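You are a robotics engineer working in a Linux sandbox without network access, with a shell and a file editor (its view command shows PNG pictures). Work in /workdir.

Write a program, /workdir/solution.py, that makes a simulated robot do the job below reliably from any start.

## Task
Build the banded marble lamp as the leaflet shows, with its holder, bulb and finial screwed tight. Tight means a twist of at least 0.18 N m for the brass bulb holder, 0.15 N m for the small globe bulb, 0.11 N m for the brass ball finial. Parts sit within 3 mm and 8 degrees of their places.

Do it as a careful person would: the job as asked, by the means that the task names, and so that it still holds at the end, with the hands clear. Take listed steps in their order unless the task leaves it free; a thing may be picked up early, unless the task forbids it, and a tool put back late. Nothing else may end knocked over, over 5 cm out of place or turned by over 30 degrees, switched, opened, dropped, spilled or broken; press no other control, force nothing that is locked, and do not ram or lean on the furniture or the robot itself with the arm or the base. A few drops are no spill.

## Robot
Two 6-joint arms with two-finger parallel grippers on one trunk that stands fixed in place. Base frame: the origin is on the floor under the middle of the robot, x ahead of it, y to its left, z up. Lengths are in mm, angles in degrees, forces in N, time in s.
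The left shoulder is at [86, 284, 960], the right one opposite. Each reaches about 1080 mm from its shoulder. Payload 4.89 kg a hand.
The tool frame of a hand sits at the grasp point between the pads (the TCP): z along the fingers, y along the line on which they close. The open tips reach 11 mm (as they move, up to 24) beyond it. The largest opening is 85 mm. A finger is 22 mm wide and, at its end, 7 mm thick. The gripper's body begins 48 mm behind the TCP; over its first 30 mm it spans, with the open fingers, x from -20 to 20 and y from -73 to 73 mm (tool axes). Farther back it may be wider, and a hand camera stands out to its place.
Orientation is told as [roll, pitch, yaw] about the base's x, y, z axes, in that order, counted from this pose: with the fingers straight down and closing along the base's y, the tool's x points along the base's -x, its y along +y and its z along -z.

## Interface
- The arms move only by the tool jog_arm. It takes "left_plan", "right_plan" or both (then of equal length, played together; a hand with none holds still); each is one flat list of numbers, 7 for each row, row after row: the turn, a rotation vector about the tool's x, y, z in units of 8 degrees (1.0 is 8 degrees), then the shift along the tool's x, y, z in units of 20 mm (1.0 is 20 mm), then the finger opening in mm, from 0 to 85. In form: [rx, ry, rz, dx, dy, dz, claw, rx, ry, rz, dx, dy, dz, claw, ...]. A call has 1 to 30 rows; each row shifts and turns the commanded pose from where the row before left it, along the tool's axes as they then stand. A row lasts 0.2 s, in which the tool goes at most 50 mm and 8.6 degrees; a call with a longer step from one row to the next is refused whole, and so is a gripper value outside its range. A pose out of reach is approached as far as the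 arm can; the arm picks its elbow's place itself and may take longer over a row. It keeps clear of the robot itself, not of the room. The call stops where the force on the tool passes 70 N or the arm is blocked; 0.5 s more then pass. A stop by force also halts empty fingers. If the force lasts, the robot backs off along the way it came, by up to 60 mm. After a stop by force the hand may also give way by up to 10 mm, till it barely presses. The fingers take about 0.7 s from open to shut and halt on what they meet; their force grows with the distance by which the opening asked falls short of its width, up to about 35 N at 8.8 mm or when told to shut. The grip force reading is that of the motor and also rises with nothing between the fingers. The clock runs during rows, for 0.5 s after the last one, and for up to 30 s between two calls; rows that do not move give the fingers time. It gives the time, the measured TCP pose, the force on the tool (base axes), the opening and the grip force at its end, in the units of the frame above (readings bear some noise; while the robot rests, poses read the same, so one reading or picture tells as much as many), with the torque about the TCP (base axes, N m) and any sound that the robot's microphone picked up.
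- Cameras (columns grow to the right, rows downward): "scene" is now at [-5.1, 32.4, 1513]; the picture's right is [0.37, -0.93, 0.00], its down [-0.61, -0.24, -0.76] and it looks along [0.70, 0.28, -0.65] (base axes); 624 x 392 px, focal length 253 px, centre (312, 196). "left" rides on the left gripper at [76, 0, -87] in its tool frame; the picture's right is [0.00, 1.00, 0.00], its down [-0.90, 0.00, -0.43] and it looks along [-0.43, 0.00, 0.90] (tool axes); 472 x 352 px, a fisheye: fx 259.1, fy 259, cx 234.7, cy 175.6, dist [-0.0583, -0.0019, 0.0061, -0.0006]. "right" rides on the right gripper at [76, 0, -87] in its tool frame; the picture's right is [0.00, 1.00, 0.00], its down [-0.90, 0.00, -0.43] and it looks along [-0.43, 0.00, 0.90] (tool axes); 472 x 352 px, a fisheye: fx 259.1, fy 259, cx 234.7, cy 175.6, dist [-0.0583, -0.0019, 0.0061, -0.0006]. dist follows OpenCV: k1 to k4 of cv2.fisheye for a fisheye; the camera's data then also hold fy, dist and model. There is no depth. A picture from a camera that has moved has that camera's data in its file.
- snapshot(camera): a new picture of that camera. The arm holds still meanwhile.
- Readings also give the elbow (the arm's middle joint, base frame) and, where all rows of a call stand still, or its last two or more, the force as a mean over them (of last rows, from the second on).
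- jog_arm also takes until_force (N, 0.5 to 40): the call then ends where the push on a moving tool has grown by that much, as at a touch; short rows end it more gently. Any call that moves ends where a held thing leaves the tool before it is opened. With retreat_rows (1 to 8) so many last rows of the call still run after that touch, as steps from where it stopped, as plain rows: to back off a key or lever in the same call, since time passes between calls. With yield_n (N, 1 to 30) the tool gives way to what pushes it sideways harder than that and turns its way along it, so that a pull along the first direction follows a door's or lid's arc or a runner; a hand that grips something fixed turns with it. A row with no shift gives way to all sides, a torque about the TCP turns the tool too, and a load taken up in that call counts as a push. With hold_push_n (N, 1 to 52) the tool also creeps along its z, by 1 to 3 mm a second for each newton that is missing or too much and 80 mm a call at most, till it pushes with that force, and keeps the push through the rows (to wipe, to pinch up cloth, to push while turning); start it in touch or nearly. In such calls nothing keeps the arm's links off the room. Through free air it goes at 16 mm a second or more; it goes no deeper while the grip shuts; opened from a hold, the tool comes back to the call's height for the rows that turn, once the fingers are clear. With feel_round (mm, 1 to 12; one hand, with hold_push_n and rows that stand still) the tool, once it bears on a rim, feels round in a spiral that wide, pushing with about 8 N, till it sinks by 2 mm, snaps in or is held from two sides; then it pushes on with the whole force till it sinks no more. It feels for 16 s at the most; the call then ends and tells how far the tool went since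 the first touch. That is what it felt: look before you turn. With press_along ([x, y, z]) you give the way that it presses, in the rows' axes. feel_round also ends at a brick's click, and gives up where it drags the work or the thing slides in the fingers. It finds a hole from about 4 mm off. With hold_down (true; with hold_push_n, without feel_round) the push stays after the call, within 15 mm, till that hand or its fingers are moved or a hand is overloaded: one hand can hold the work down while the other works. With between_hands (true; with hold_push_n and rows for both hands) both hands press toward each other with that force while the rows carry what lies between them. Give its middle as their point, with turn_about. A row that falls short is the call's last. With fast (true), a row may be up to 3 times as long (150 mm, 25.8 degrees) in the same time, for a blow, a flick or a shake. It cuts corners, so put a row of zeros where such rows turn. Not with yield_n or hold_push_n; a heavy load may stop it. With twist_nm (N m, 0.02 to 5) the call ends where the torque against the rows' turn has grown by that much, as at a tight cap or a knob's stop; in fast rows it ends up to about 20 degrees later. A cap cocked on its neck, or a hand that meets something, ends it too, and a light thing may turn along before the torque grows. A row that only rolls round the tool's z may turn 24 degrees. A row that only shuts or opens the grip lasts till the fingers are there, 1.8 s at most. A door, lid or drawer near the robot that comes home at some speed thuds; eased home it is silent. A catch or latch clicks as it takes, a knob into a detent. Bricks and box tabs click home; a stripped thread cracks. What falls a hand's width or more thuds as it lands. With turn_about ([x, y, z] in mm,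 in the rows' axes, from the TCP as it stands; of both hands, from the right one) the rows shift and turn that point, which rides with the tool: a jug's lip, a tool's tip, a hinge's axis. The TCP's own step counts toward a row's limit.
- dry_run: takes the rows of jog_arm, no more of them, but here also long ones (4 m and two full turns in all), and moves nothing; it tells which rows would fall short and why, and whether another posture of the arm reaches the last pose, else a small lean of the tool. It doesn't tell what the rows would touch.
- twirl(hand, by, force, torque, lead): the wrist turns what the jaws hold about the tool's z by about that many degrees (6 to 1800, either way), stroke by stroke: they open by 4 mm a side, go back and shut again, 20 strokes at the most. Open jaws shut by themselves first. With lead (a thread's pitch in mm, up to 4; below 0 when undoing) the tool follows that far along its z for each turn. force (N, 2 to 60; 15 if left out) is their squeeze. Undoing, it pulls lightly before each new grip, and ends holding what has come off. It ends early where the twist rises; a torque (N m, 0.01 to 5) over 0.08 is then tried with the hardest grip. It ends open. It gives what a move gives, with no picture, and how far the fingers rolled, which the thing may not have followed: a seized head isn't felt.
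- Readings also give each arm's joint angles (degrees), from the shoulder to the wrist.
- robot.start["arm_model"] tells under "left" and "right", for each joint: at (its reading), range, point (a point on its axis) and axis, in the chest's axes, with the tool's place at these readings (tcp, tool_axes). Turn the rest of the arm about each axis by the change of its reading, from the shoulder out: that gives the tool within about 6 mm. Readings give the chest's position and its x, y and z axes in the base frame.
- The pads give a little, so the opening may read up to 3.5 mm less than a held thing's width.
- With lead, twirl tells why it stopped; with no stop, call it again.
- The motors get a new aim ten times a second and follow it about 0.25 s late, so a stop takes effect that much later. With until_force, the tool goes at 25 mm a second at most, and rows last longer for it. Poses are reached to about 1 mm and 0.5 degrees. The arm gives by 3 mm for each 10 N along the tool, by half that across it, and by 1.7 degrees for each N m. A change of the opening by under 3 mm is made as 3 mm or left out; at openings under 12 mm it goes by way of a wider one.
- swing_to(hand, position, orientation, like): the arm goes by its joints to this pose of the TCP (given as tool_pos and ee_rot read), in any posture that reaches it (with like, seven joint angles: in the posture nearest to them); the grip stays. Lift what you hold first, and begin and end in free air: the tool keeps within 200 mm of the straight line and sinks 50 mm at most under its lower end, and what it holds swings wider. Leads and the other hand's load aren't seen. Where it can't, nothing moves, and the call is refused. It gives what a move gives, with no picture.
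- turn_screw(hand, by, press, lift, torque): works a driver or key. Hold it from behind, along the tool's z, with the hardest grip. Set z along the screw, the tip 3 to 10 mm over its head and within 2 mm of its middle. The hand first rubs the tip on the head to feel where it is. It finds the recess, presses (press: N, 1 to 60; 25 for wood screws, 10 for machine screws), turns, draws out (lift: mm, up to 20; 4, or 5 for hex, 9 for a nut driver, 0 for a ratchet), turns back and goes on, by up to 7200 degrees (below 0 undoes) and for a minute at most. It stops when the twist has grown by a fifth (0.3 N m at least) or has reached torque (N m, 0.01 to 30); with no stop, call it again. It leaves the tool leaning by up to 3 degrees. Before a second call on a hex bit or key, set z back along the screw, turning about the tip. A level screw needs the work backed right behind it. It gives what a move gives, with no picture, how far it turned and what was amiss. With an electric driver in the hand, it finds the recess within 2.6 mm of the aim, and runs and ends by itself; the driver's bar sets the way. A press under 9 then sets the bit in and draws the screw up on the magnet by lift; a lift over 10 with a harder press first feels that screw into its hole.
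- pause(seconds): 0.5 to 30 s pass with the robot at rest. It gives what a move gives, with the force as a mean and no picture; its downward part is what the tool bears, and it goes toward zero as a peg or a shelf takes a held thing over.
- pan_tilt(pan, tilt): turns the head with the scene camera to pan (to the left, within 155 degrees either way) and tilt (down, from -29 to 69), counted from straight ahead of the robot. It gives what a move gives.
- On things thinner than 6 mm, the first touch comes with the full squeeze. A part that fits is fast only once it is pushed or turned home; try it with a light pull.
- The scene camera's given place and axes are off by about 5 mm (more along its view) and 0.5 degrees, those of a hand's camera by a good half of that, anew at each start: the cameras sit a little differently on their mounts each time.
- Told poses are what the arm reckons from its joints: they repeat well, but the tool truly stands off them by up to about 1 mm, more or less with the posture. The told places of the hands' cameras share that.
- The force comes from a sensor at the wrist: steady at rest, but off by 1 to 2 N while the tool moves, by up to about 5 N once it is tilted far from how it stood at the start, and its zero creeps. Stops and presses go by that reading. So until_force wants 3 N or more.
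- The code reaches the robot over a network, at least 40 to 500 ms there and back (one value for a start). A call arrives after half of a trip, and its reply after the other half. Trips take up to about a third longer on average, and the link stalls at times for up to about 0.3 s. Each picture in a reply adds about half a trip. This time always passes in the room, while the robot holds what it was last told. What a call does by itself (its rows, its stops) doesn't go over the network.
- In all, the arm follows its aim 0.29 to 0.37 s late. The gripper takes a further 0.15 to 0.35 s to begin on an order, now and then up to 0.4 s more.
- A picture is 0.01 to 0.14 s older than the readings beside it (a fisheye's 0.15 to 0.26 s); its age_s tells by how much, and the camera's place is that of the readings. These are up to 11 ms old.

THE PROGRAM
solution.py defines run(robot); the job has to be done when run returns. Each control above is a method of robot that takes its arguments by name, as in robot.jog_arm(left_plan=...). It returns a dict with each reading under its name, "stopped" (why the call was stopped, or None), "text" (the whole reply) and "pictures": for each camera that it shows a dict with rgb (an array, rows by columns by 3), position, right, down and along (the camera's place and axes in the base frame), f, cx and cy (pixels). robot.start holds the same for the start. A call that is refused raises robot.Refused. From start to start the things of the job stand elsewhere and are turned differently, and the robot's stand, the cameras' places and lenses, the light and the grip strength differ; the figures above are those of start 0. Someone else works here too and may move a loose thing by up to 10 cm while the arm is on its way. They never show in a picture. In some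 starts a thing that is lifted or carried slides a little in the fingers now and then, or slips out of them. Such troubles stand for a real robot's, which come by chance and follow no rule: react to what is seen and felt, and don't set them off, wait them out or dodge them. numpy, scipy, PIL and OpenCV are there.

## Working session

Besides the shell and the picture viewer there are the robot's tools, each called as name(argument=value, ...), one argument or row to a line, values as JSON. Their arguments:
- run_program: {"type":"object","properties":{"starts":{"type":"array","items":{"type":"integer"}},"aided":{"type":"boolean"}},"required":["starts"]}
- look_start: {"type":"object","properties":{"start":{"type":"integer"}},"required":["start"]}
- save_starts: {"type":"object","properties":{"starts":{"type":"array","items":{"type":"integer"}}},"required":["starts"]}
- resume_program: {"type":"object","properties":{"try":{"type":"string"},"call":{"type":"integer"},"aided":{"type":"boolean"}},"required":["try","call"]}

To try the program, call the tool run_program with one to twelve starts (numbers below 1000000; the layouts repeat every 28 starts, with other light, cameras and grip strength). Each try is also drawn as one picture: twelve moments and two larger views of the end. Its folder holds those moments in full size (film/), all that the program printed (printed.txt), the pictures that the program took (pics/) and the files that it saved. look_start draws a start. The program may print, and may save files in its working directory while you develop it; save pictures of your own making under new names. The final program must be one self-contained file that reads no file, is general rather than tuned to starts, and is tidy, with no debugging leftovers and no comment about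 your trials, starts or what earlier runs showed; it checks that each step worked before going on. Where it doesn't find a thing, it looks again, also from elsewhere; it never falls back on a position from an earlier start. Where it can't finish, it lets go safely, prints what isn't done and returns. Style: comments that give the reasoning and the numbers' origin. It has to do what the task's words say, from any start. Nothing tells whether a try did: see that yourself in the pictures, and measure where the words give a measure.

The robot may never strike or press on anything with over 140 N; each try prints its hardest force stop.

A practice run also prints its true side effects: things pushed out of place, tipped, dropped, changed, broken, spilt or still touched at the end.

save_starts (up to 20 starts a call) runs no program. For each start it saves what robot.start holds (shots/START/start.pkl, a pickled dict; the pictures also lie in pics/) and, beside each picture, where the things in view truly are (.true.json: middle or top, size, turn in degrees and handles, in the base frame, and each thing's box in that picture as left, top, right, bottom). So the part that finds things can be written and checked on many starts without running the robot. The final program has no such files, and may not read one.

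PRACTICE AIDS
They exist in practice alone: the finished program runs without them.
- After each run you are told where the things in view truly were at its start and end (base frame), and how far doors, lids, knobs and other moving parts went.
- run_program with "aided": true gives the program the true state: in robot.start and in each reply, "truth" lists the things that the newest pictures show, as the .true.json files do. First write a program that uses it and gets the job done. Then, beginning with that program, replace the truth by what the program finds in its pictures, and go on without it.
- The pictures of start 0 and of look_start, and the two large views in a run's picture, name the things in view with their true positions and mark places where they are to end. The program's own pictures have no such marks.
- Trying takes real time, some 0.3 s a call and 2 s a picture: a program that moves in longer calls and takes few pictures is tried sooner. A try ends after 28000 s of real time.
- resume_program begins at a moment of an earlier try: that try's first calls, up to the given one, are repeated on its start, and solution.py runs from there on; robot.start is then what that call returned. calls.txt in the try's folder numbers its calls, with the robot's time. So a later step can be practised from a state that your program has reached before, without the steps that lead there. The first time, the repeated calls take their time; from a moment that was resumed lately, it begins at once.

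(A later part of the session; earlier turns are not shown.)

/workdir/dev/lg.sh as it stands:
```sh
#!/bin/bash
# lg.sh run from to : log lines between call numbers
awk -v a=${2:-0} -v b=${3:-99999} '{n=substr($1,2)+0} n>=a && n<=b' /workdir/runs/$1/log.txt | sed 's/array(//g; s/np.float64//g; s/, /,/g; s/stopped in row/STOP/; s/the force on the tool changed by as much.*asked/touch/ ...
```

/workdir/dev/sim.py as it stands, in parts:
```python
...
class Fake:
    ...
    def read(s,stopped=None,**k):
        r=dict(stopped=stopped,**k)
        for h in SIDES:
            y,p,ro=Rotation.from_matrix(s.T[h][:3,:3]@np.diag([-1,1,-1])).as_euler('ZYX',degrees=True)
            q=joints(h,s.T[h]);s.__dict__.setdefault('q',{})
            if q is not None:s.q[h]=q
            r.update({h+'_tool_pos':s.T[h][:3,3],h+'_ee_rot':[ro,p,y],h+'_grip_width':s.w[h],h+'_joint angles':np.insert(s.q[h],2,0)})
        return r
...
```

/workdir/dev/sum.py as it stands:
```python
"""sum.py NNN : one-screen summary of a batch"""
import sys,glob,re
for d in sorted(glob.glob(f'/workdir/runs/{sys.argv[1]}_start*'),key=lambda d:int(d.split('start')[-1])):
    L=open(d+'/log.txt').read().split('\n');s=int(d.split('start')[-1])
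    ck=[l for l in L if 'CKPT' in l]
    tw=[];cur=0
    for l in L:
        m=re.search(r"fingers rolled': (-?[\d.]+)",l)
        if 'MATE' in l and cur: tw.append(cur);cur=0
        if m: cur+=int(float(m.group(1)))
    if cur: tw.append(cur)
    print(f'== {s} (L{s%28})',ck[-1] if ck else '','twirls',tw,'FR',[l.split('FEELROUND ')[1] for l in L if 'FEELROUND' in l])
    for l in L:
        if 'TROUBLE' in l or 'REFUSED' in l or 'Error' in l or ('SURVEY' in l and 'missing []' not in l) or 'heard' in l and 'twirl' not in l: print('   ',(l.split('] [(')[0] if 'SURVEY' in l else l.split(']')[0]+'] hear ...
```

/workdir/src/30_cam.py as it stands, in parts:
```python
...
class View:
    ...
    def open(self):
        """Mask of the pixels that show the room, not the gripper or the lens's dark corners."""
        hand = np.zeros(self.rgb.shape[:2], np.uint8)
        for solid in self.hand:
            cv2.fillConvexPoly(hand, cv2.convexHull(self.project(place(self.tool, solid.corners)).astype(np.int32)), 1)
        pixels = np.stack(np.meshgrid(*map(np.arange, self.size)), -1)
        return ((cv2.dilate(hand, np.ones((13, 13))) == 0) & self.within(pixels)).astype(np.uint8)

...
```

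run_program(
  starts=[76,77,88,89,90,91,92,93,94,95,96,97],
)

```text
start 76: the program ran to its end; ended at 2274 s after 848 calls; force stops 0; side effects: none; picture: runs/031_start76/film.png
truly, at the start (base frame, mm): marble lamp foot middle [867.0, 172.0, 821.0], turned 175.0 degrees; short marble block middle [719.0, 269.0, 756.0], turned -134.0 degrees; brass band middle [767.0, 645.0, 761.0], turned -98.0 degrees; thin marble block middle [886.0, 688.0, 746.0], turned 79.0 degrees; brass band middle [756.0, 571.0, 761.0], turned -98.0 degrees; thin marble block middle [855.0, 280.0, 746.0], turned 169.0 degrees; brass band middle [746.0, 497.0, 761.0], turned -98.0 degrees; tall marble block middle [854.0, 607.0, 762.0], turned 84.0 degrees; harp saddle middle [889.0, 495.0, 752.0], turned -139.0 degrees; brass lamp harp middle [725.0, -156.0, 817.0], turned -104.0 degrees; small lampshade middle [1016.0, -108.0, 794.0], turned -152.0 degrees; brass bulb holder middle [926.0, 290.0, 755.0], turned -97.0 degrees; small globe bulb middle [734.0, 63.0, 759.0], turned 164.0 degrees; brass ball finial middle [868.0, 66.0, 752.0], turned -171.0 degrees; oak parts stand middle [734.0, -112.0, 755.0], turned -104.0 degrees
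truly, at the end (base frame, mm): marble lamp foot middle [789.0, 158.0, 821.0], turned -180.0 degrees; short marble block middle [789.0, 159.0, 782.0], turned 0.0 degrees; brass band middle [790.0, 158.0, 837.0], turned 180.0 degrees; thin marble block middle [790.0, 158.0, 828.0], turned -90.0 degrees; brass band middle [789.0, 158.0, 801.0], turned 91.0 degrees; thin marble block middle [790.0, 158.0, 810.0], turned 180.0 degrees; brass band middle [790.0, 158.0, 819.0], turned 0.0 degrees; tall marble block middle [789.0, 158.0, 862.0], turned 0.0 degrees; harp saddle middle [789.0, 158.0, 896.0], turned 180.0 degrees; brass lamp harp middle [805.0, 162.0, 951.0], turned -1.0 degrees; small lampshade middle [839.0, -278.0, 794.0], turned -28.0 degrees; brass bulb holder middle [789.0, 158.0, 910.0], turned -142.0 degrees; small globe bulb middle [789.0, 158.0, 944.0], turned 41.0 degrees; brass ball finial middle [700.0, 320.0, 760.0], turned -138.0 degrees; oak peg board middle [750.0, 522.0, 751.0], turned -98.0 degrees
the foot is not seen where it was; looking again
the finial has slipped out; looking again
the shade met nothing; looking again
the shade met nothing; looking again
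the shade met nothing; looking again
the shade met nothing; looking again
the shade met nothing; looking again
the shade met nothing; looking again
the shade met nothing; looking again
the shade met nothing; looking again
not fitted: shade, finial
lamp 12 2274s cpu 153

start 77: the program ran to its end; ended at 1553 s after 449 calls; force stops 0; side effects: none; picture: runs/031_start77/film.png
truly, at the start (base frame, mm): marble lamp foot middle [784.0, 250.0, 821.0], turned 88.0 degrees; short marble block middle [848.0, 361.0, 756.0], turned 169.0 degrees; brass band middle [671.0, 588.0, 761.0], turned -89.0 degrees; thin marble block middle [719.0, 725.0, 746.0], turned 154.0 degrees; brass band middle [672.0, 513.0, 761.0], turned -89.0 degrees; thin marble block middle [847.0, 469.0, 746.0], turned -4.0 degrees; brass band middle [673.0, 438.0, 761.0], turned -89.0 degrees; tall marble block middle [662.0, 114.0, 762.0], turned 160.0 degrees; harp saddle middle [763.0, 565.0, 752.0], turned 42.0 degrees; brass lamp harp middle [656.0, -128.0, 817.0], turned -93.0 degrees; small lampshade middle [863.0, -112.0, 794.0], turned -151.0 degrees; brass bulb holder middle [788.0, 158.0, 755.0], turned -9.0 degrees; small globe bulb middle [880.0, 100.0, 759.0], turned -168.0 degrees; brass ball finial middle [921.0, 228.0, 752.0], turned -45.0 degrees; oak parts stand middle [658.0, -83.0, 755.0], turned -93.0 degrees; oak peg board middle [673.0, 463.0, 751.0], turned -89.0 degrees
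truly, at the end (base frame, mm): marble lamp foot middle [765.0, 118.0, 821.0], turned 90.0 degrees; short marble block middle [765.0, 119.0, 782.0], turned -179.0 degrees; brass band middle [765.0, 118.0, 837.0], turned 0.0 degrees; thin marble block middle [764.0, 118.0, 828.0], turned 90.0 degrees; brass band middle [765.0, 119.0, 801.0], turned 90.0 degrees; thin marble block middle [765.0, 118.0, 810.0], turned 0.0 degrees; brass band middle [764.0, 118.0, 819.0], turned 90.0 degrees; tall marble block middle [764.0, 118.0, 862.0], turned 1.0 degrees; harp saddle middle [764.0, 118.0, 896.0], turned 180.0 degrees; brass lamp harp middle [764.0, 118.0, 955.0], turned 0.0 degrees; small lampshade middle [764.0, 118.0, 960.0], turned -179.0 degrees; brass bulb holder middle [765.0, 118.0, 910.0], turned -132.0 degrees; small globe bulb middle [765.0, 118.0, 944.0], turned 75.0 degrees; brass ball finial middle [764.0, 118.0, 1029.0], turned -66.0 degrees; oak peg board middle [673.0, 463.0, 751.0], turned -89.0 degrees
the thin block is not seen where it was; looking again
the saddle has slipped out; looking again
the lamp is built, and holder, bulb and finial are tight
lamp 14 1552s cpu 81

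start 88: the program ran to its end; ended at 1693 s after 463 calls; force stops 0; side effects: none; picture: runs/031_start88/film.png
truly, at the start (base frame, mm): marble lamp foot middle [891.0, 230.0, 821.0], turned 2.0 degrees; short marble block middle [790.0, 538.0, 756.0], turned 176.0 degrees; brass band middle [653.0, 668.0, 761.0], turned -83.0 degrees; thin marble block middle [868.0, 335.0, 746.0], turned -173.0 degrees; brass band middle [662.0, 594.0, 761.0], turned -83.0 degrees; thin marble block middle [856.0, 693.0, 746.0], turned -121.0 degrees; brass band middle [671.0, 519.0, 761.0], turned -83.0 degrees; tall marble block middle [767.0, 449.0, 762.0], turned -15.0 degrees; harp saddle middle [839.0, 699.0, 764.0], turned 88.0 degrees; brass lamp harp middle [719.0, -166.0, 817.0], turned -68.0 degrees; small lampshade middle [979.0, -6.0, 794.0], turned -11.0 degrees; brass bulb holder middle [696.0, 322.0, 755.0], turned -123.0 degrees; small globe bulb middle [744.0, 146.0, 759.0], turned 92.0 degrees; brass ball finial middle [719.0, 243.0, 752.0], turned 159.0 degrees; oak peg board middle [668.0, 544.0, 751.0], turned -83.0 degrees; oak parts stand middle [701.0, -125.0, 755.0], turned -68.0 degrees
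truly, at the end (base frame, mm): marble lamp foot middle [742.0, 108.0, 821.0], turned 0.0 degrees; short marble block middle [742.0, 107.0, 782.0], turned -180.0 degrees; brass band middle [742.0, 108.0, 801.0], turned 90.0 degrees; thin marble block middle [742.0, 108.0, 810.0], turned 0.0 degrees; brass band middle [742.0, 108.0, 837.0], turned -1.0 degrees; thin marble block middle [742.0, 107.0, 828.0], turned -180.0 degrees; brass band middle [741.0, 108.0, 819.0], turned -1.0 degrees; tall marble block middle [742.0, 107.0, 862.0], turned 179.0 degrees; harp saddle middle [742.0, 107.0, 896.0], turned -1.0 degrees; brass lamp harp middle [742.0, 107.0, 955.0], turned 0.0 degrees; small lampshade middle [742.0, 107.0, 960.0], turned 0.0 degrees; brass bulb holder middle [742.0, 108.0, 910.0], turned -134.0 degrees; small globe bulb middle [742.0, 108.0, 944.0], turned 38.0 degrees; brass ball finial middle [742.0, 107.0, 1029.0], turned -41.0 degrees; oak peg board middle [668.0, 544.0, 751.0], turned -83.0 degrees
the bulb has slipped out; looking again
the finial has slipped out; looking again
the lamp is built, and holder, bulb and finial are tight
lamp 14 1693s cpu 83

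start 89: the program ran to its end; ended at 1160 s after 341 calls; force stops 0; side effects: none; picture: runs/031_start89/film.png
truly, at the start (base frame, mm): marble lamp foot middle [858.0, 110.0, 821.0], turned -58.0 degrees; short marble block middle [785.0, 271.0, 756.0], turned -14.0 degrees; brass band middle [664.0, 476.0, 761.0], turned -87.0 degrees; thin marble block middle [764.0, 505.0, 746.0], turned -157.0 degrees; brass band middle [668.0, 401.0, 761.0], turned -87.0 degrees; thin marble block middle [811.0, 419.0, 746.0], turned -79.0 degrees; brass band middle [671.0, 326.0, 761.0], turned -87.0 degrees; tall marble block middle [843.0, 654.0, 762.0], turned -155.0 degrees; harp saddle middle [687.0, 195.0, 762.0], turned 146.0 degrees; brass lamp harp middle [656.0, -262.0, 817.0], turned -89.0 degrees; small lampshade middle [933.0, -115.0, 794.0], turned -37.0 degrees; brass bulb holder middle [748.0, -24.0, 755.0], turned -80.0 degrees; small globe bulb middle [747.0, 80.0, 759.0], turned 12.0 degrees; brass ball finial middle [782.0, -265.0, 752.0], turned 175.0 degrees; oak parts stand middle [654.0, -217.0, 755.0], turned -89.0 degrees; oak peg board middle [670.0, 351.0, 751.0], turned -87.0 degrees
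truly, at the end (base frame, mm): marble lamp foot middle [730.0, 2.0, 821.0], turned -90.0 degrees; short marble block middle [731.0, 1.0, 782.0], turned 0.0 degrees; brass band middle [731.0, 1.0, 801.0], turned 89.0 degrees; thin marble block middle [731.0, 2.0, 828.0], turned 179.0 degrees; brass band middle [731.0, 2.0, 819.0], turned 89.0 degrees; thin marble block middle [731.0, 2.0, 810.0], turned 88.0 degrees; brass band middle [730.0, 1.0, 837.0], turned -1.0 degrees; tall marble block middle [731.0, 2.0, 862.0], turned 178.0 degrees; harp saddle middle [731.0, 2.0, 896.0], turned 179.0 degrees; brass lamp harp middle [731.0, 2.0, 955.0], turned 179.0 degrees; small lampshade middle [730.0, 2.0, 960.0], turned -62.0 degrees; brass bulb holder middle [730.0, 2.0, 910.0], turned -139.0 degrees; small globe bulb middle [730.0, 2.0, 944.0], turned -87.0 degrees; brass ball finial middle [731.0, 2.0, 1029.0], turned -111.0 degrees; oak peg board middle [670.0, 351.0, 751.0], turned -87.0 degrees
the lamp is built, and holder, bulb and finial are tight
lamp 14 1160s cpu 50

start 90: the program ran to its end; ended at 1225 s after 364 calls; force stops 0; side effects: none; picture: runs/031_start90/film.png
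truly, at the start (base frame, mm): marble lamp foot middle [793.0, 155.0, 821.0], turned -165.0 degrees; short marble block middle [861.0, 281.0, 756.0], turned 53.0 degrees; brass band middle [664.0, 541.0, 761.0], turned -88.0 degrees; thin marble block middle [884.0, 548.0, 746.0], turned -82.0 degrees; brass band middle [666.0, 466.0, 761.0], turned -88.0 degrees; thin marble block middle [751.0, 403.0, 746.0], turned 95.0 degrees; brass band middle [668.0, 391.0, 761.0], turned -88.0 degrees; tall marble block middle [849.0, 685.0, 762.0], turned -67.0 degrees; harp saddle middle [874.0, 534.0, 764.0], turned -14.0 degrees; brass lamp harp middle [649.0, -140.0, 817.0], turned -93.0 degrees; small lampshade middle [876.0, -46.0, 794.0], turned 149.0 degrees; brass bulb holder middle [650.0, 188.0, 755.0], turned 177.0 degrees; small globe bulb middle [892.0, 121.0, 759.0], turned -103.0 degrees; brass ball finial middle [761.0, -189.0, 752.0], turned 160.0 degrees; oak peg board middle [667.0, 416.0, 751.0], turned -88.0 degrees; oak parts stand middle [650.0, -95.0, 755.0], turned -93.0 degrees
truly, at the end (base frame, mm): marble lamp foot middle [793.0, 155.0, 821.0], turned -165.0 degrees; short marble block middle [793.0, 156.0, 782.0], turned 15.0 degrees; brass band middle [793.0, 155.0, 819.0], turned 104.0 degrees; thin marble block middle [793.0, 155.0, 828.0], turned 104.0 degrees; brass band middle [794.0, 155.0, 801.0], turned 105.0 degrees; thin marble block middle [794.0, 156.0, 810.0], turned -165.0 degrees; brass band middle [793.0, 155.0, 837.0], turned 14.0 degrees; tall marble block middle [793.0, 156.0, 862.0], turned 104.0 degrees; harp saddle middle [793.0, 156.0, 896.0], turned 15.0 degrees; brass lamp harp middle [794.0, 155.0, 955.0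], turned 15.0 degrees; small lampshade middle [793.0, 155.0, 960.0], turned -164.0 degrees; brass bulb holder middle [793.0, 155.0, 910.0], turned 33.0 degrees; small globe bulb middle [793.0, 155.0, 944.0], turned -59.0 degrees; brass ball finial middle [794.0, 155.0, 1029.0], turned -118.0 degrees; oak peg board middle [667.0, 416.0, 751.0], turned -88.0 degrees
the lamp is built, and holder, bulb and finial are tight
lamp 14 1225s cpu 55

start 91: the program ran to its end; ended at 1197 s after 338 calls; force stops 0; side effects: none; picture: runs/031_start91/film.png
truly, at the start (base frame, mm): marble lamp foot middle [993.0, 126.0, 821.0], turned 38.0 degrees; short marble block middle [963.0, 282.0, 756.0], turned 11.0 degrees; brass band middle [733.0, 516.0, 761.0], turned -79.0 degrees; thin marble block middle [951.0, 553.0, 746.0], turned -98.0 degrees; brass band middle [747.0, 442.0, 761.0], turned -79.0 degrees; thin marble block middle [789.0, 629.0, 746.0], turned 60.0 degrees; brass band middle [761.0, 368.0, 761.0], turned -79.0 degrees; tall marble block middle [930.0, 427.0, 762.0], turned 122.0 degrees; harp saddle middle [708.0, 148.0, 752.0], turned -51.0 degrees; brass lamp harp middle [775.0, -272.0, 817.0], turned -84.0 degrees; small lampshade middle [930.0, -139.0, 794.0], turned 164.0 degrees; brass bulb holder middle [790.0, 27.0, 755.0], turned 28.0 degrees; small globe bulb middle [819.0, 178.0, 759.0], turned 75.0 degrees; brass ball finial middle [699.0, 68.0, 752.0], turned -48.0 degrees; oak parts stand middle [769.0, -227.0, 755.0], turned -84.0 degrees; oak peg board middle [756.0, 393.0, 751.0], turned -79.0 degrees
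truly, at the end (base frame, mm): marble lamp foot middle [753.0, -21.0, 821.0], turned -1.0 degrees; short marble block middle [753.0, -21.0, 782.0], turned -1.0 degrees; brass band middle [753.0, -21.0, 801.0], turned 89.0 degrees; thin marble block middle [754.0, -21.0, 828.0], turned 89.0 degrees; brass band middle [753.0, -21.0, 837.0], turned 89.0 degrees; thin marble block middle [753.0, -21.0, 810.0], turned -1.0 degrees; brass band middle [754.0, -21.0, 819.0], turned 89.0 degrees; tall marble block middle [753.0, -21.0, 862.0], turned 88.0 degrees; harp saddle middle [753.0, -21.0, 896.0], turned 179.0 degrees; brass lamp harp middle [753.0, -20.0, 955.0], turned 179.0 degrees; small lampshade middle [753.0, -20.0, 960.0], turned 178.0 degrees; brass bulb holder middle [753.0, -21.0, 910.0], turned 148.0 degrees; small globe bulb middle [753.0, -21.0, 944.0], turned -99.0 degrees; brass ball finial middle [753.0, -19.0, 1029.0], turned -134.0 degrees; oak peg board middle [756.0, 393.0, 751.0], turned -79.0 degrees
the lamp is built, and holder, bulb and finial are tight
lamp 14 1197s cpu 47

start 92: the program ran to its end; ended at 1108 s after 339 calls; force stops 0; side effects: none; picture: runs/031_start92/film.png
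truly, at the start (base frame, mm): marble lamp foot middle [899.0, 103.0, 821.0], turned -81.0 degrees; short marble block middle [868.0, 385.0, 756.0], turned 86.0 degrees; brass band middle [724.0, 547.0, 761.0], turned -88.0 degrees; thin marble block middle [881.0, 283.0, 746.0], turned -141.0 degrees; brass band middle [727.0, 472.0, 761.0], turned -88.0 degrees; thin marble block middle [771.0, 194.0, 746.0], turned 154.0 degrees; brass band middle [730.0, 398.0, 761.0], turned -88.0 degrees; tall marble block middle [678.0, 115.0, 762.0], turned -84.0 degrees; harp saddle middle [788.0, 299.0, 757.0], turned -99.0 degrees; brass lamp harp middle [673.0, -220.0, 817.0], turned -80.0 degrees; small lampshade middle [973.0, -85.0, 794.0], turned 103.0 degrees; brass bulb holder middle [759.0, 71.0, 755.0], turned -102.0 degrees; small globe bulb middle [766.0, -190.0, 759.0], turned -69.0 degrees; brass ball finial middle [673.0, -6.0, 752.0], turned 162.0 degrees; oak parts stand middle [665.0, -175.0, 755.0], turned -80.0 degrees; oak peg board middle [729.0, 422.0, 751.0], turned -88.0 degrees
truly, at the end (base frame, mm): marble lamp foot middle [731.0, 13.0, 821.0], turned -90.0 degrees; short marble block middle [731.0, 13.0, 782.0], turned 90.0 degrees; brass band middle [731.0, 13.0, 819.0], turned 90.0 degrees; thin marble block middle [731.0, 13.0, 828.0], turned 179.0 degrees; brass band middle [731.0, 12.0, 801.0], turned 90.0 degrees; thin marble block middle [731.0, 12.0, 810.0], turned 180.0 degrees; brass band middle [731.0, 13.0, 837.0], turned -1.0 degrees; tall marble block middle [731.0, 13.0, 862.0], turned -1.0 degrees; harp saddle middle [731.0, 13.0, 896.0], turned 0.0 degrees; brass lamp harp middle [731.0, 12.0, 955.0], turned -180.0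 degrees; small lampshade middle [732.0, 12.0, 960.0], turned 117.0 degrees; brass bulb holder middle [731.0, 13.0, 910.0], turned 59.0 degrees; small globe bulb middle [731.0, 13.0, 944.0], turned 81.0 degrees; brass ball finial middle [731.0, 12.0, 1029.0], turned 38.0 degrees; oak peg board middle [729.0, 422.0, 751.0], turned -88.0 degrees
the lamp is built, and holder, bulb and finial are tight
lamp 14 1108s cpu 50

start 93: the program ran to its end; ended at 1220 s after 356 calls; force stops 0; side effects: none; picture: runs/031_start93/film.png
truly, at the start (base frame, mm): marble lamp foot middle [903.0, 103.0, 821.0], turned 89.0 degrees; short marble block middle [919.0, 348.0, 756.0], turned -83.0 degrees; brass band middle [715.0, 540.0, 761.0], turned -91.0 degrees; thin marble block middle [874.0, 423.0, 746.0], turned -89.0 degrees; brass band middle [714.0, 465.0, 761.0], turned -91.0 degrees; thin marble block middle [881.0, 634.0, 746.0], turned -152.0 degrees; brass band middle [712.0, 390.0, 761.0], turned -91.0 degrees; tall marble block middle [939.0, 245.0, 762.0], turned 132.0 degrees; harp saddle middle [912.0, 479.0, 752.0], turned 14.0 degrees; brass lamp harp middle [726.0, -246.0, 817.0], turned -80.0 degrees; small lampshade middle [894.0, -208.0, 794.0], turned 81.0 degrees; brass bulb holder middle [937.0, -21.0, 755.0], turned -29.0 degrees; small globe bulb middle [761.0, 20.0, 759.0], turned 50.0 degrees; brass ball finial middle [795.0, 97.0, 752.0], turned 126.0 degrees; oak peg board middle [713.0, 415.0, 751.0], turned -91.0 degrees; oak parts stand middle [718.0, -202.0, 755.0], turned -80.0 degrees
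truly, at the end (base frame, mm): marble lamp foot middle [729.0, -11.0, 821.0], turned 90.0 degrees; short marble block middle [729.0, -10.0, 782.0], turned -90.0 degrees; brass band middle [729.0, -11.0, 801.0], turned 0.0 degrees; thin marble block middle [729.0, -10.0, 810.0], turned -91.0 degrees; brass band middle [729.0, -11.0, 837.0], turned 90.0 degrees; thin marble block middle [729.0, -11.0, 828.0], turned -179.0 degrees; brass band middle [729.0, -11.0, 819.0], turned 0.0 degrees; tall marble block middle [729.0, -10.0, 862.0], turned 90.0 degrees; harp saddle middle [729.0, -10.0, 896.0], turned 1.0 degrees; brass lamp harp middle [729.0, -10.0, 955.0], turned -179.0 degrees; small lampshade middle [728.0, -10.0, 960.0], turned -179.0 degrees; brass bulb holder middle [729.0, -11.0, 910.0], turned 151.0 degrees; small globe bulb middle [729.0, -11.0, 944.0], turned -132.0 degrees; brass ball finial middle [729.0, -10.0, 1029.0], turned 104.0 degrees; oak peg board middle [713.0, 415.0, 751.0], turned -91.0 degrees
the lamp is built, and holder, bulb and finial are tight
lamp 14 1220s cpu 51

start 94: the program ran to its end; ended at 1268 s after 353 calls; force stops 0; side effects: none; picture: runs/031_start94/film.png
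truly, at the start (base frame, mm): marble lamp foot middle [794.0, 318.0, 821.0], turned 99.0 degrees; short marble block middle [873.0, 442.0, 756.0], turned 126.0 degrees; brass band middle [668.0, 583.0, 761.0], turned -93.0 degrees; thin marble block middle [885.0, 654.0, 746.0], turned -176.0 degrees; brass band middle [664.0, 508.0, 761.0], turned -93.0 degrees; thin marble block middle [769.0, 430.0, 746.0], turned -92.0 degrees; brass band middle [661.0, 433.0, 761.0], turned -93.0 degrees; tall marble block middle [789.0, 207.0, 762.0], turned 107.0 degrees; harp saddle middle [819.0, 665.0, 752.0], turned 68.0 degrees; brass lamp harp middle [710.0, -156.0, 817.0], turned -96.0 degrees; small lampshade middle [1044.0, 5.0, 794.0], turned -19.0 degrees; brass bulb holder middle [812.0, 90.0, 755.0], turned -66.0 degrees; small globe bulb middle [644.0, 43.0, 759.0], turned -7.0 degrees; brass ball finial middle [888.0, 115.0, 752.0], turned 139.0 degrees; oak peg board middle [662.0, 458.0, 751.0], turned -93.0 degrees; oak parts stand middle [714.0, -111.0, 755.0], turned -96.0 degrees
truly, at the end (base frame, mm): marble lamp foot middle [795.0, 317.0, 821.0], turned 99.0 degrees; short marble block middle [795.0, 317.0, 782.0], turned -81.0 degrees; brass band middle [795.0, 317.0, 819.0], turned 9.0 degrees; thin marble block middle [794.0, 317.0, 828.0], turned 9.0 degrees; brass band middle [795.0, 317.0, 801.0], turned 99.0 degrees; thin marble block middle [794.0, 317.0, 810.0], turned 99.0 degrees; brass band middle [795.0, 317.0, 837.0], turned 9.0 degrees; tall marble block middle [795.0, 317.0, 862.0], turned -82.0 degrees; harp saddle middle [795.0, 317.0, 896.0], turned -171.0 degrees; brass lamp harp middle [795.0, 316.0, 955.0], turned 9.0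 degrees; small lampshade middle [795.0, 317.0, 960.0], turned 9.0 degrees; brass bulb holder middle [795.0, 317.0, 910.0], turned 59.0 degrees; small globe bulb middle [795.0, 317.0, 944.0], turned 71.0 degrees; brass ball finial middle [795.0, 316.0, 1029.0], turned -162.0 degrees; oak peg board middle [662.0, 458.0, 751.0], turned -93.0 degrees
the lamp is built, and holder, bulb and finial are tight
lamp 14 1268s cpu 63

start 95: the program ran to its end; ended at 1593 s after 470 calls; force stops 0; side effects: none; picture: runs/031_start95/film.png
truly, at the start (base frame, mm): marble lamp foot middle [882.0, 152.0, 821.0], turned -159.0 degrees; short marble block middle [875.0, 436.0, 756.0], turned -99.0 degrees; brass band middle [770.0, 547.0, 761.0], turned -94.0 degrees; thin marble block middle [936.0, 545.0, 746.0], turned -134.0 degrees; brass band middle [764.0, 472.0, 761.0], turned -94.0 degrees; thin marble block middle [742.0, 650.0, 746.0], turned 45.0 degrees; brass band middle [758.0, 398.0, 761.0], turned -94.0 degrees; tall marble block middle [876.0, 307.0, 762.0], turned -39.0 degrees; harp saddle middle [742.0, 217.0, 757.0], turned -130.0 degrees; brass lamp harp middle [724.0, -105.0, 817.0], turned -86.0 degrees; small lampshade middle [950.0, -45.0, 794.0], turned -90.0 degrees; brass bulb holder middle [716.0, 114.0, 755.0], turned 99.0 degrees; small globe bulb middle [859.0, -176.0, 759.0], turned 76.0 degrees; brass ball finial middle [821.0, -29.0, 752.0], turned 7.0 degrees; oak peg board middle [760.0, 422.0, 751.0], turned -94.0 degrees; oak parts stand middle [720.0, -61.0, 755.0], turned -86.0 degrees
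truly, at the end (base frame, mm): marble lamp foot middle [802.0, 133.0, 821.0], turned 180.0 degrees; short marble block middle [803.0, 132.0, 782.0], turned 90.0 degrees; brass band middle [803.0, 133.0, 801.0], turned 89.0 degrees; thin marble block middle [802.0, 133.0, 810.0], turned 179.0 degrees; brass band middle [803.0, 132.0, 819.0], turned 89.0 degrees; thin marble block middle [802.0, 132.0, 828.0], turned 179.0 degrees; brass band middle [802.0, 132.0, 837.0], turned -91.0 degrees; tall marble block middle [802.0, 132.0, 862.0], turned -91.0 degrees; harp saddle middle [802.0, 132.0, 896.0], turned 89.0 degrees; brass lamp harp middle [803.0, 132.0, 954.0], turned -91.0 degrees; small lampshade middle [803.0, 133.0, 959.0], turned -90.0 degrees; brass bulb holder middle [802.0, 133.0, 909.0], turned 3.0 degrees; small globe bulb middle [802.0, 133.0, 944.0], turned 16.0 degrees; brass ball finial middle [805.0, 132.0, 1028.0], turned -126.0 degrees; oak peg board middle [760.0, 422.0, 751.0], turned -94.0 degrees
the bulb has been moved; looking again
the bulb is not seen where it was; looking again
the lamp is built, and holder, bulb and finial are tight
lamp 14 1593s cpu 78

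start 96: the program ran to its end; ended at 1411 s after 433 calls; force stops 0; side effects: none; picture: runs/031_start96/film.png
truly, at the start (base frame, mm): marble lamp foot middle [957.0, 39.0, 821.0], turned -175.0 degrees; short marble block middle [848.0, 110.0, 756.0], turned -92.0 degrees; brass band middle [714.0, 497.0, 761.0], turned -93.0 degrees; thin marble block middle [901.0, 336.0, 746.0], turned 4.0 degrees; brass band middle [710.0, 423.0, 761.0], turned -93.0 degrees; thin marble block middle [846.0, 466.0, 746.0], turned -95.0 degrees; brass band middle [706.0, 348.0, 761.0], turned -93.0 degrees; tall marble block middle [1002.0, 303.0, 762.0], turned 88.0 degrees; harp saddle middle [893.0, 218.0, 752.0], turned 1.0 degrees; brass lamp harp middle [737.0, -166.0, 817.0], turned -85.0 degrees; small lampshade middle [917.0, -205.0, 794.0], turned -99.0 degrees; brass bulb holder middle [864.0, -55.0, 755.0], turned 167.0 degrees; small globe bulb middle [677.0, -46.0, 761.0], turned 133.0 degrees; brass ball finial middle [789.0, 201.0, 752.0], turned -141.0 degrees; oak parts stand middle [732.0, -122.0, 755.0], turned -85.0 degrees; oak peg board middle [707.0, 373.0, 751.0], turned -93.0 degrees
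truly, at the end (base frame, mm): marble lamp foot middle [745.0, 60.0, 821.0], turned -87.0 degrees; short marble block middle [745.0, 60.0, 782.0], turned -88.0 degrees; brass band middle [745.0, 61.0, 819.0], turned 2.0 degrees; thin marble block middle [746.0, 60.0, 828.0], turned 2.0 degrees; brass band middle [745.0, 60.0, 837.0], turned 2.0 degrees; thin marble block middle [746.0, 60.0, 810.0], turned 92.0 degrees; brass band middle [745.0, 60.0, 801.0], turned 2.0 degrees; tall marble block middle [745.0, 60.0, 862.0], turned 2.0 degrees; harp saddle middle [745.0, 61.0, 896.0], turned 2.0 degrees; brass lamp harp middle [745.0, 62.0, 955.0], turned 3.0 degrees; small lampshade middle [744.0, 62.0, 960.0], turned -59.0 degrees; brass bulb holder middle [745.0, 60.0, 910.0], turned -163.0 degrees; small globe bulb middle [745.0, 60.0, 944.0], turned 156.0 degrees; brass ball finial middle [745.0, 63.0, 1029.0], turned -129.0 degrees; oak peg board middle [707.0, 373.0, 751.0], turned -93.0 degrees
the finial is not seen where it was; looking again
the lamp is built, and holder, bulb and finial are tight
lamp 14 1411s cpu 76

start 97: the program ran to its end; ended at 1176 s after 354 calls; force stops 0; side effects: none; picture: runs/031_start97/film.png
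truly, at the start (base frame, mm): marble lamp foot middle [831.0, 162.0, 821.0], turned -11.0 degrees; short marble block middle [803.0, 336.0, 756.0], turned 150.0 degrees; brass band middle [671.0, 590.0, 761.0], turned -93.0 degrees; thin marble block middle [765.0, 449.0, 746.0], turned 128.0 degrees; brass band middle [667.0, 515.0, 761.0], turned -93.0 degrees; thin marble block middle [750.0, 709.0, 746.0], turned -37.0 degrees; brass band middle [663.0, 440.0, 761.0], turned -93.0 degrees; tall marble block middle [903.0, 369.0, 762.0], turned 25.0 degrees; harp saddle middle [662.0, 158.0, 752.0], turned -145.0 degrees; brass lamp harp middle [684.0, -141.0, 817.0], turned -85.0 degrees; small lampshade middle [817.0, -140.0, 794.0], turned 7.0 degrees; brass bulb holder middle [787.0, 263.0, 755.0], turned 173.0 degrees; small globe bulb middle [690.0, 13.0, 767.0], turned 72.0 degrees; brass ball finial middle [784.0, 4.0, 752.0], turned -84.0 degrees; oak parts stand middle [678.0, -97.0, 755.0], turned -85.0 degrees; oak peg board middle [664.0, 465.0, 751.0], turned -93.0 degrees
truly, at the end (base frame, mm): marble lamp foot middle [831.0, 163.0, 821.0], turned -11.0 degrees; short marble block middle [830.0, 162.0, 782.0], turned 78.0 degrees; brass band middle [830.0, 162.0, 801.0], turned 78.0 degrees; thin marble block middle [831.0, 163.0, 828.0], turned -102.0 degrees; brass band middle [831.0, 162.0, 819.0], turned -12.0 degrees; thin marble block middle [831.0, 163.0, 810.0], turned 79.0 degrees; brass band middle [831.0, 163.0, 837.0], turned -12.0 degrees; tall marble block middle [831.0, 162.0, 862.0], turned -12.0 degrees; harp saddle middle [831.0, 163.0, 896.0], turned 168.0 degrees; brass lamp harp middle [831.0, 162.0, 955.0], turned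 -11.0 degrees; small lampshade middle [831.0, 162.0, 960.0], turned 49.0 degrees; brass bulb holder middle [831.0, 163.0, 910.0], turned -90.0 degrees; small globe bulb middle [831.0, 163.0, 944.0], turned -102.0 degrees; brass ball finial middle [831.0, 161.0, 1029.0], turned 94.0 degrees; oak peg board middle [664.0, 465.0, 751.0], turned -93.0 degrees
the lamp is built, and holder, bulb and finial are tight
lamp 14 1176s cpu 61
```

```bash
cd /workdir/dev; python3 sum.py 031; ls ../runs/031_start95 | grep -v "^ck"; ls ../runs/031_start95/film ../runs/031_start95/pics | head -30; grep -n "MATE harp" ../runs/031_start76/log.txt
```

```text
== 76 (L20) [838 2247s] CKPT 12  cpu 153 twirls [1421, 1068] FR ['thin block 150.2', 'bulb 186.6']
    [92 245s] TROUBLE the foot is not seen where it was
    [153 394s] TROUBLE the finial has slipped out
    [448 1284s] TROUBLE the shade met nothing
    [503 1415s] TROUBLE the shade met nothing
    [560 1563s] TROUBLE the shade met nothing
    [614 1691s] TROUBLE the shade met nothing
    [671 1837s] TROUBLE the shade met nothing
    [726 1968s] TROUBLE the shade met nothing
    [783 2114s] TROUBLE the shade met nothing
    [838 2247s] TROUBLE the shade met nothing
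== 77 (L21) [448 1546s] CKPT 14  cpu 81 twirls [1374, 1068, 2161] FR ['short block 147.9', 'band 150.3', 'band 147.4', 'thin block 148.7', 'band 148.9']
    [207 588s] TROUBLE the thin block is not seen where it was
    [299 823s] TROUBLE the saddle has slipped out
== 88 (L4) [462 1686s] CKPT 14  cpu 83 twirls [1635, 1082, 2175] FR ['band 149.8', 'tall block 162.3']
    [54 165s] TROUBLE the bulb has slipped out
    [401 1350s] TROUBLE the finial has slipped out
== 89 (L5) [340 1154s] CKPT 14  cpu 50 twirls [1600, 1068, 2163] FR ['short block 149.0', 'band 149.6', 'band 148.7']
== 90 (L6) [363 1219s] CKPT 14  cpu 55 twirls [1429, 1068, 2175] FR ['thin block 148.8', 'band 151.4', 'band 149.8', 'tall block 147.5']
== 91 (L7) [337 1191s] CKPT 14  cpu 47 twirls [1422, 1068, 2162] FR ['band 147.8', 'band 148.6']
== 92 (L8) [338 1101s] CKPT 14  cpu 50 twirls [1422, 1069, 2165] FR ['short block 149.2', 'band 148.6', 'thin block 149.6', 'thin block 149.8', 'tall block 149.4']
== 93 (L9) [355 1214s] CKPT 14  cpu 51 twirls [1411, 1069, 2169] FR ['band 147.2', 'band 147.7']
== 94 (L10) [352 1262s] CKPT 14  cpu 63 twirls [1421, 1067, 2159] FR ['short block 149.6', 'band 148.2', 'tall block 148.9', 'holder 161.6']
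== 95 (L11) [469 1587s] CKPT 14  cpu 78 twirls [1460, 1085, 2160] FR ['bulb 17.2', 'band 148.5', 'band 149.0', 'band 148.7', 'tall block 148.4', 'holder 160.9']
    [73 217s] TROUBLE the bulb has been moved
    [119 342s] TROUBLE the bulb is not seen where it was
== 96 (L12) [432 1406s] CKPT 14  cpu 76 twirls [1422, 1069, 2169] FR ['short block 147.6', 'short block 69.0', 'band 150.6', 'band 149.6', 'tall block 162.6', 'tall block 133.7', 'tall block 129.9', 'tall block 127.6', 'tall block 119.2']
    [357 1060s] TROUBLE the finial is not seen where it was
== 97 (L13) [353 1170s] CKPT 14  cpu 61 twirls [1411, 1068, 2138] FR ['short block 153.1', 'band 148.8', 'tall block 148.0']
calls.txt
film
film.png
log.txt
looks.pkl
pics
printed.txt
solution.py
../runs/031_start95/film:
00_0s.png
01_46s.png
02_111s.png
03_163s.png
04_237s.png
05_336s.png
06_536s.png
07_737s.png
08_960s.png
09_1161s.png
10_1391s.png
11_1593s.png

../runs/031_start95/pics:
000_left.json
000_left.png
000_right.json
000_right.png
000_scene.json
000_scene.png
004_left.json
004_left.png
006_left.json
006_left.png
009_left.json
009_left.png
011_left.json
011_left.png
014_left.json
567:[417 1213s] MATE harp
```

View /workdir/runs/031_start76/film.png

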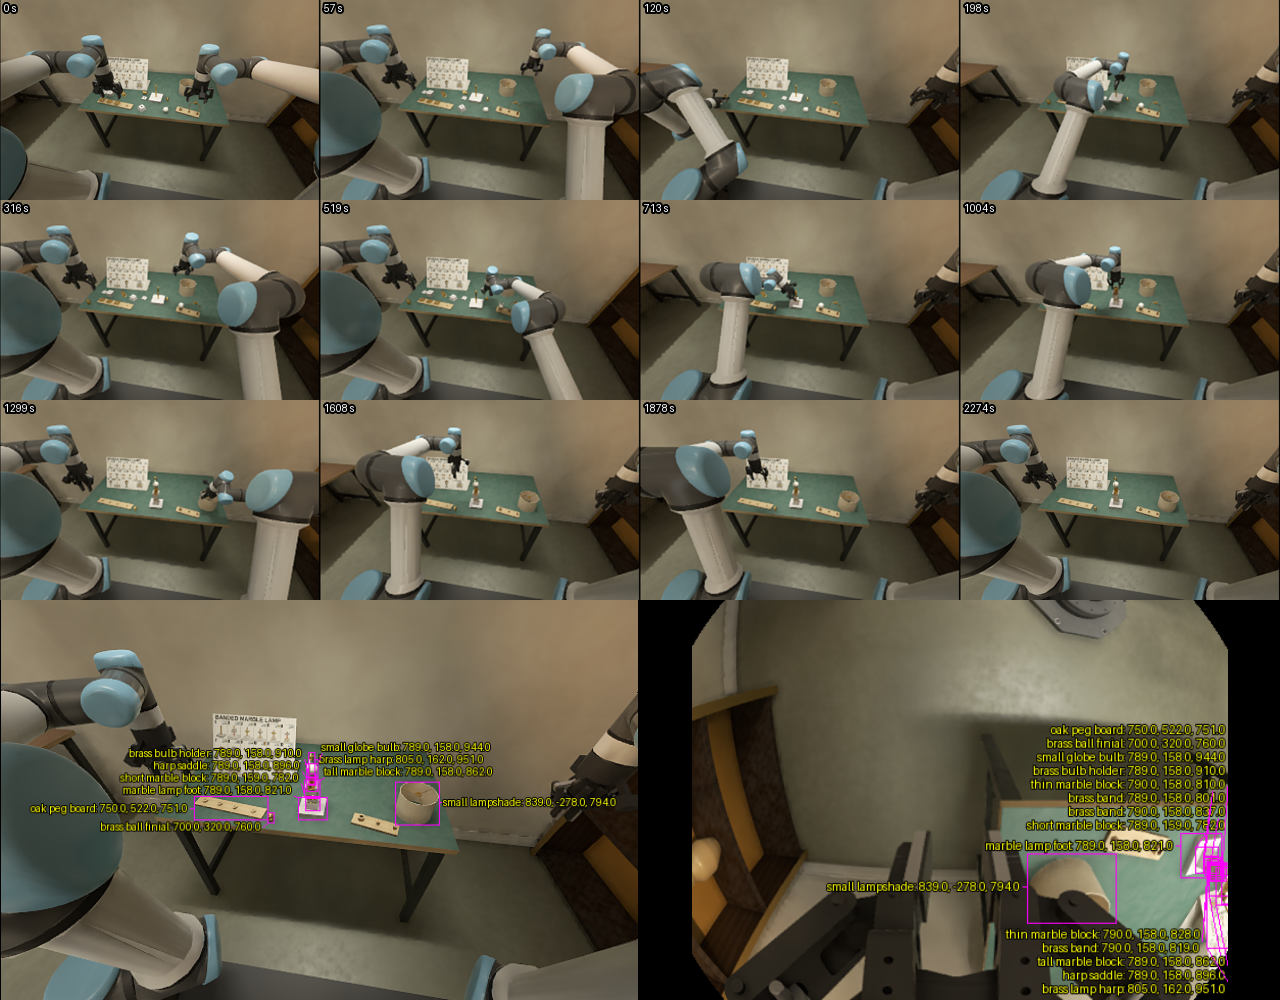

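```bash
cd /workdir/dev; ./lg.sh 031_start76 407 448 200 | grep -v CKPT
```

```text
[407 1170s]     twirl l 0 {'hand': 'left','by': 1800,'force': 15,'torque': 0.33,'lead': 3.0} [790.5,157.4,970.6] [0.2,0.3,-160.9] F [-0.1,1.6,-0.5] T [-0.22,-0.06,0.03] w 64.8  {'fingers rolled': 1060
[408 1194s]     twirl l 0 {'hand': 'left','by': 740,'force': 15,'torque': 0.33,'lead': 3.0} [790.6,156.8,971.8] [-0.5,-0.4,-3.0] F [0.1,1.7,0.1] T [-0.25,-0.04,0.02] w 64.8 the twist at the wrist rose
[409 1196s]     jog_a l 6  [790.4,157.5,1027.3] [-0.5,-0.4,-3.1] F [0.0,2.0,-0.9] T [-0.3,-0.05,0.03] w 64.8  
[410 1196s]     look
[410 1196s]   confirm foot 11 moved [ 0.6  0.2 -0. ] [-0.   0.   0.3] sup 0.69  
[410 1196s] PICK harp left lean 1 w 21 [ 725.1 -156.9  817.8]
[411 1203s]     jog_a l 25  [725.3,-153.4,931.7] [0.6,13.1,102.1] F [0.6,1.4,0.6] T [-0.18,0.04,0.01] w 34.7  
[412 1203s]     look
[412 1203s]   confirm harp 1 moved [-0.5  2.1 -0.1] [ 1.8  0.2 -0.8] sup 0.77  
[413 1206s]     jog_a l 8 {'until_force': 5.0} [724.8,-154.8,894.3] [0.6,11.5,101.7] F [0.4,1.9,0.4] T [-0.28,0.03,0.02] w 34.7  
[414 1207s]     jog_a l 4 {'until_force': 5.0} [724.6,-154.8,876.7] [0.1,11.5,101.1] F [0.4,1.6,0.4] T [-0.21,0.05,0.02] w 34.7  
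[415 1209s]     jog_a l 3  [724.6,-154.8,876.7] [0.1,11.5,101.1] F [0.4,1.3,0.3] T [-0.18,0.04,0.0] w 21.6  
[416 1211s]     jog_a l 5 {'until_force': 9} [724.8,-154.8,898.8] [0.0,11.5,101.1] F [0.0,2.3,-1.0] T [-0.33,-0.05,0.01] w 21.6  
[417 1213s]     jog_a l 4  [724.7,-155.4,932.3] [0.1,11.5,101.1] F [-0.1,2.2,-1.3] T [-0.32,-0.06,0.02] w 21.6  
[417 1213s] MATE harp
[418 1220s]     jog_a l 30  [775.4,101.7,1097.2] [9.2,6.0,-110.1] F [-0.2,1.6,-0.8] T [-0.22,-0.09,-0.04] w 21.6  
[419 1222s]     jog_a l 9  [786.2,155.5,1131.0] [-0.2,12.8,-154.5] F [-0.3,1.8,-1.3] T [-0.24,-0.09,-0.05] w 21.6  
[420 1222s]     look
[420 1222s]   held moved [-0.2 -0.1  0.2] [-0.2  0.1 -0.5] sup 0.66 0.7 
[420 1222s]   confirm foot 11 moved [0.6 0.6 0. ] [-0.  -0.   0.1] sup 0.63  
[421 1224s]     jog_a l 2  [787.2,155.4,1131.0] [-0.1,13.2,-155.0] F [-0.1,1.8,-1.0] T [-0.24,-0.07,-0.04] w 21.6  
[422 1229s]     jog_a l 6 {'until_force': 5.0} [787.9,155.6,1049.7] [-0.1,13.3,-155.0] F [0.5,2.1,-0.8] T [-0.29,0.04,-0.04] w 21.6  
[423 1229s]     look
[423 1229s]   held moved [-0.1 -0.2 -0.3] [-0.  -0.2 -0.6] sup 0.71 0.71 
[423 1229s]   confirm foot 11 moved [-0.  -0.3 -0. ] [-0. -0. -0.] sup 0.65  
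[424 1231s]     jog_a l 2  [787.7,155.7,1049.9] [-0.3,12.7,-155.0] F [0.3,1.3,-1.0] T [-0.17,-0.01,-0.02] w 21.6  
[425 1232s]     jog_a l 2  [786.5,156.3,1040.0] [-0.6,13.3,-154.6] F [0.8,2.1,-1.2] T [-0.29,0.06,-0.03] w 21.6  
[426 1233s]     jog_a l 2  [788.1,155.4,1036.2] [-0.2,12.7,-154.5] F [-0.1,1.8,-1.4] T [-0.25,-0.07,-0.02] w 21.6  
[427 1235s]     jog_a l 6 {'until_force': 5.0} [789.2,155.6,1016.0] [-0.2,12.7,-154.5] F [0.6,1.6,0.2] T [-0.26,-0.04,-0.02] w 21.6 STOP 6 (left hand): touch
[427 1235s]   reached 151.9 of 150
[428 1237s]     jog_a l 3  [788.1,155.5,1016.3] [-0.2,12.7,-154.5] F [0.3,2.2,-0.3] T [-0.3,-0.02,-0.04] w 35.6  
[429 1239s]     jog_a l 6  [776.9,150.0,1070.1] [-0.2,12.7,-154.5] F [0.1,2.1,-1.1] T [-0.26,-0.07,-0.03] w 35.6  
[430 1239s]     look
[430 1239s]   confirm foot 12 moved [-0.5  0.  -0. ] [-0.  0.  0.] sup 0.43  
[430 1239s] PICK shade right lean 2 w 4 [1015.3 -107.8  794. ]
[431 1247s]     jog_a l 30  [510.1,488.3,1098.4] [0.2,-0.2,-5.4] F [0.4,1.4,0.2] T [-0.18,0.0,0.03] w 35.6  
[432 1248s]     jog_a l 4  [500.4,499.7,1100.0] [0.3,-0.1,-0.2] F [0.6,1.4,-0.2] T [-0.21,0.04,0.04] w 35.6  
[433 1255s]     jog_a r 28  [954.3,-62.4,907.2] [0.0,25.5,-131.3] F [0.0,-0.1,0.1] T [0.01,-0.02,0.04] w 24.5  
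[434 1255s]     look
[434 1255s]   confirm shade 1 moved [0.5 0.7 0. ] [-0.  0. -2.] sup 0.79  
[435 1258s]     jog_a r 8 {'until_force': 5.0} [958.0,-60.2,870.8] [0.0,26.0,-133.3] F [0.2,-0.6,0.3] T [0.06,0.03,0.06] w 24.5  
[436 1259s]     jog_a r 4 {'until_force': 5.0} [956.4,-60.6,852.4] [0.0,26.0,-133.3] F [0.3,0.0,-0.3] T [0.02,0.01,0.03] w 24.5  
[437 1261s]     jog_a r 3  [956.4,-60.6,852.5] [-0.2,26.0,-133.4] F [0.2,0.2,-0.2] T [0.09,0.06,0.03] w 5.2  
[438 1263s]     jog_a r 5 {'until_force': 9} [956.1,-60.5,873.7] [-0.1,26.0,-133.3] F [0.6,0.1,-1.7] T [0.08,0.05,0.05] w 5.2  
[439 1264s]     jog_a r 4  [956.6,-60.4,907.3] [-0.1,26.0,-133.4] F [0.4,0.1,-1.5] T [0.09,0.03,0.05] w 5.2  
[439 1264s] MATE shade
[440 1271s]     jog_a r 27  [715.2,166.0,1150.3] [-0.2,25.4,-101.1] F [0.7,0.3,-1.7] T [0.05,0.12,0.06] w 5.2  
[441 1271s]     look
[441 1271s]   held moved [ 1.  -0.2 -3.3] [-0.1 -2.1  0.8] sup 0.48 0.79 
[441 1271s]   confirm foot 12 moved [-0.5 -0.2 -0. ] [-0.   0.   0.6] sup 0.4  
[442 1273s]     jog_a r 2  [714.9,163.9,1157.0] [-1.9,25.8,-101.9] F [0.5,0.6,-1.5] T [0.0,0.07,0.05] w 5.2  
[443 1278s]     jog_a r 7 {'until_force': 5.0} [715.0,163.9,1056.8] [-2.0,25.8,-102.0] F [0.4,0.3,-0.9] T [0.0,0.07,0.07] w 5.2  
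[444 1278s]     look
[444 1278s]   held moved [ 0.   0.1 -0.3] [ 0.2 -0.3  0.1] sup 0.79 0.81 
[444 1278s]   confirm foot 12 moved [-1.1  0.4 -0. ] [-0.   0.   0.2] sup 0.47  
[445 1280s]     jog_a r 2  [715.4,161.6,1058.0] [-2.9,26.0,-101.4] F [0.0,0.4,-1.3] T [-0.01,0.03,0.02] w 5.2  
[446 1281s]     jog_a r 2  [714.3,162.0,1047.9] [-2.9,26.0,-101.3] F [0.4,0.2,-0.8] T [-0.02,0.08,0.05] w 5.2  
[447 1283s]     jog_a r 2  [715.0,162.1,1044.1] [-2.8,25.5,-100.8] F [0.5,0.0,-1.2] T [0.05,0.08,0.06] w 5.2  
[448 1284s]     jog_a r 6 {'until_force': 5.0} [714.6,162.3,1017.9] [-2.8,25.5,-100.8] F [0.5,0.1,-0.8] T [0.01,0.11,0.06] w 5.2  
[448 1284s] TROUBLE the shade met nothing
```

```bash
cd /workdir/dev; python3 lk.py 031_start76 423 430 441 -k 1.35; cp /tmp/m.png /tmp/m1.png;  python3 lk.py 031_start76 423 430 -k 5 -b saddle:85 ; python3 - <<'E'
import glob,re
for f in sorted(glob.glob('/workdir/runs/0[23]*_start*/log.txt')):
    L=open(f).read().split('\n');out=[]
    for i,l in enumerate(L):
        if 'reached' in l and 'of 150' in l:
            c=[m for m in L[i:i+8] if 'confirm foot' in m]
            out.append(l.split('reached ')[1].split()[0]+'/'+(c[0].split('sup ')[1].strip() if c else '-'))
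    if out: print(f.split('/')[-2][:3]+'_'+f.split('start')[-1].split('/')[0],*out,end='; ')
E
```

```text
020_28 149.6/0.61 err [-0.2 -0.6  0.5] tilt 0/0 yaw -0.8 err [-0.2  0.4 -0. ] tilt 1/1 yaw -1.8; 026_52 149.8/0.76; 026_53 148.3/0.63; 026_54 148.5/0.61; 026_55 148.3/0.67; 026_56 148.6/0.72; 026_57 147.6/0.7; 026_58 150.4/0.69; 026_59 149.9/0.69; 026_60 147.9/0.73; 026_61 149.6/0.6; 026_62 149.2/0.66; 026_63 150.7/0.66; 027_64 149.9/0.67; 027_65 150.2/0.72; 027_66 148.3/0.71; 027_67 148.2/0.65; 027_69 149.0/0.69; 027_70 148.5/0.63; 027_71 150.0/0.56; 027_72 151.5/0.63; 027_74 150.8/0.69; 027_75 149.8/0.67; 030_78 151.7/0.69; 030_79 149.8/0.64; 030_80 150.2/0.73; 030_81 149.7/0.56; 030_82 150.3/0.61; 030_83 149.6/0.71; 030_84 149.6/0.71; 030_85 150.6/0.66; 030_86 150.1/0.56; 030_87 150.4/0.63; 031_76 151.9/0.43; 031_77 149.9/0.72; 031_88 149.1/0.74; 031_89 150.5/0.66; 031_90 149.8/0.63; 031_91 151.8/0.7; 031_92 150.8/0.67; 031_93 150.0/0.68; 031_94 150.0/0.59; 031_95 149.6/0.71; 031_96 149.6/0.65; 031_97 149.6/0.64; 
```

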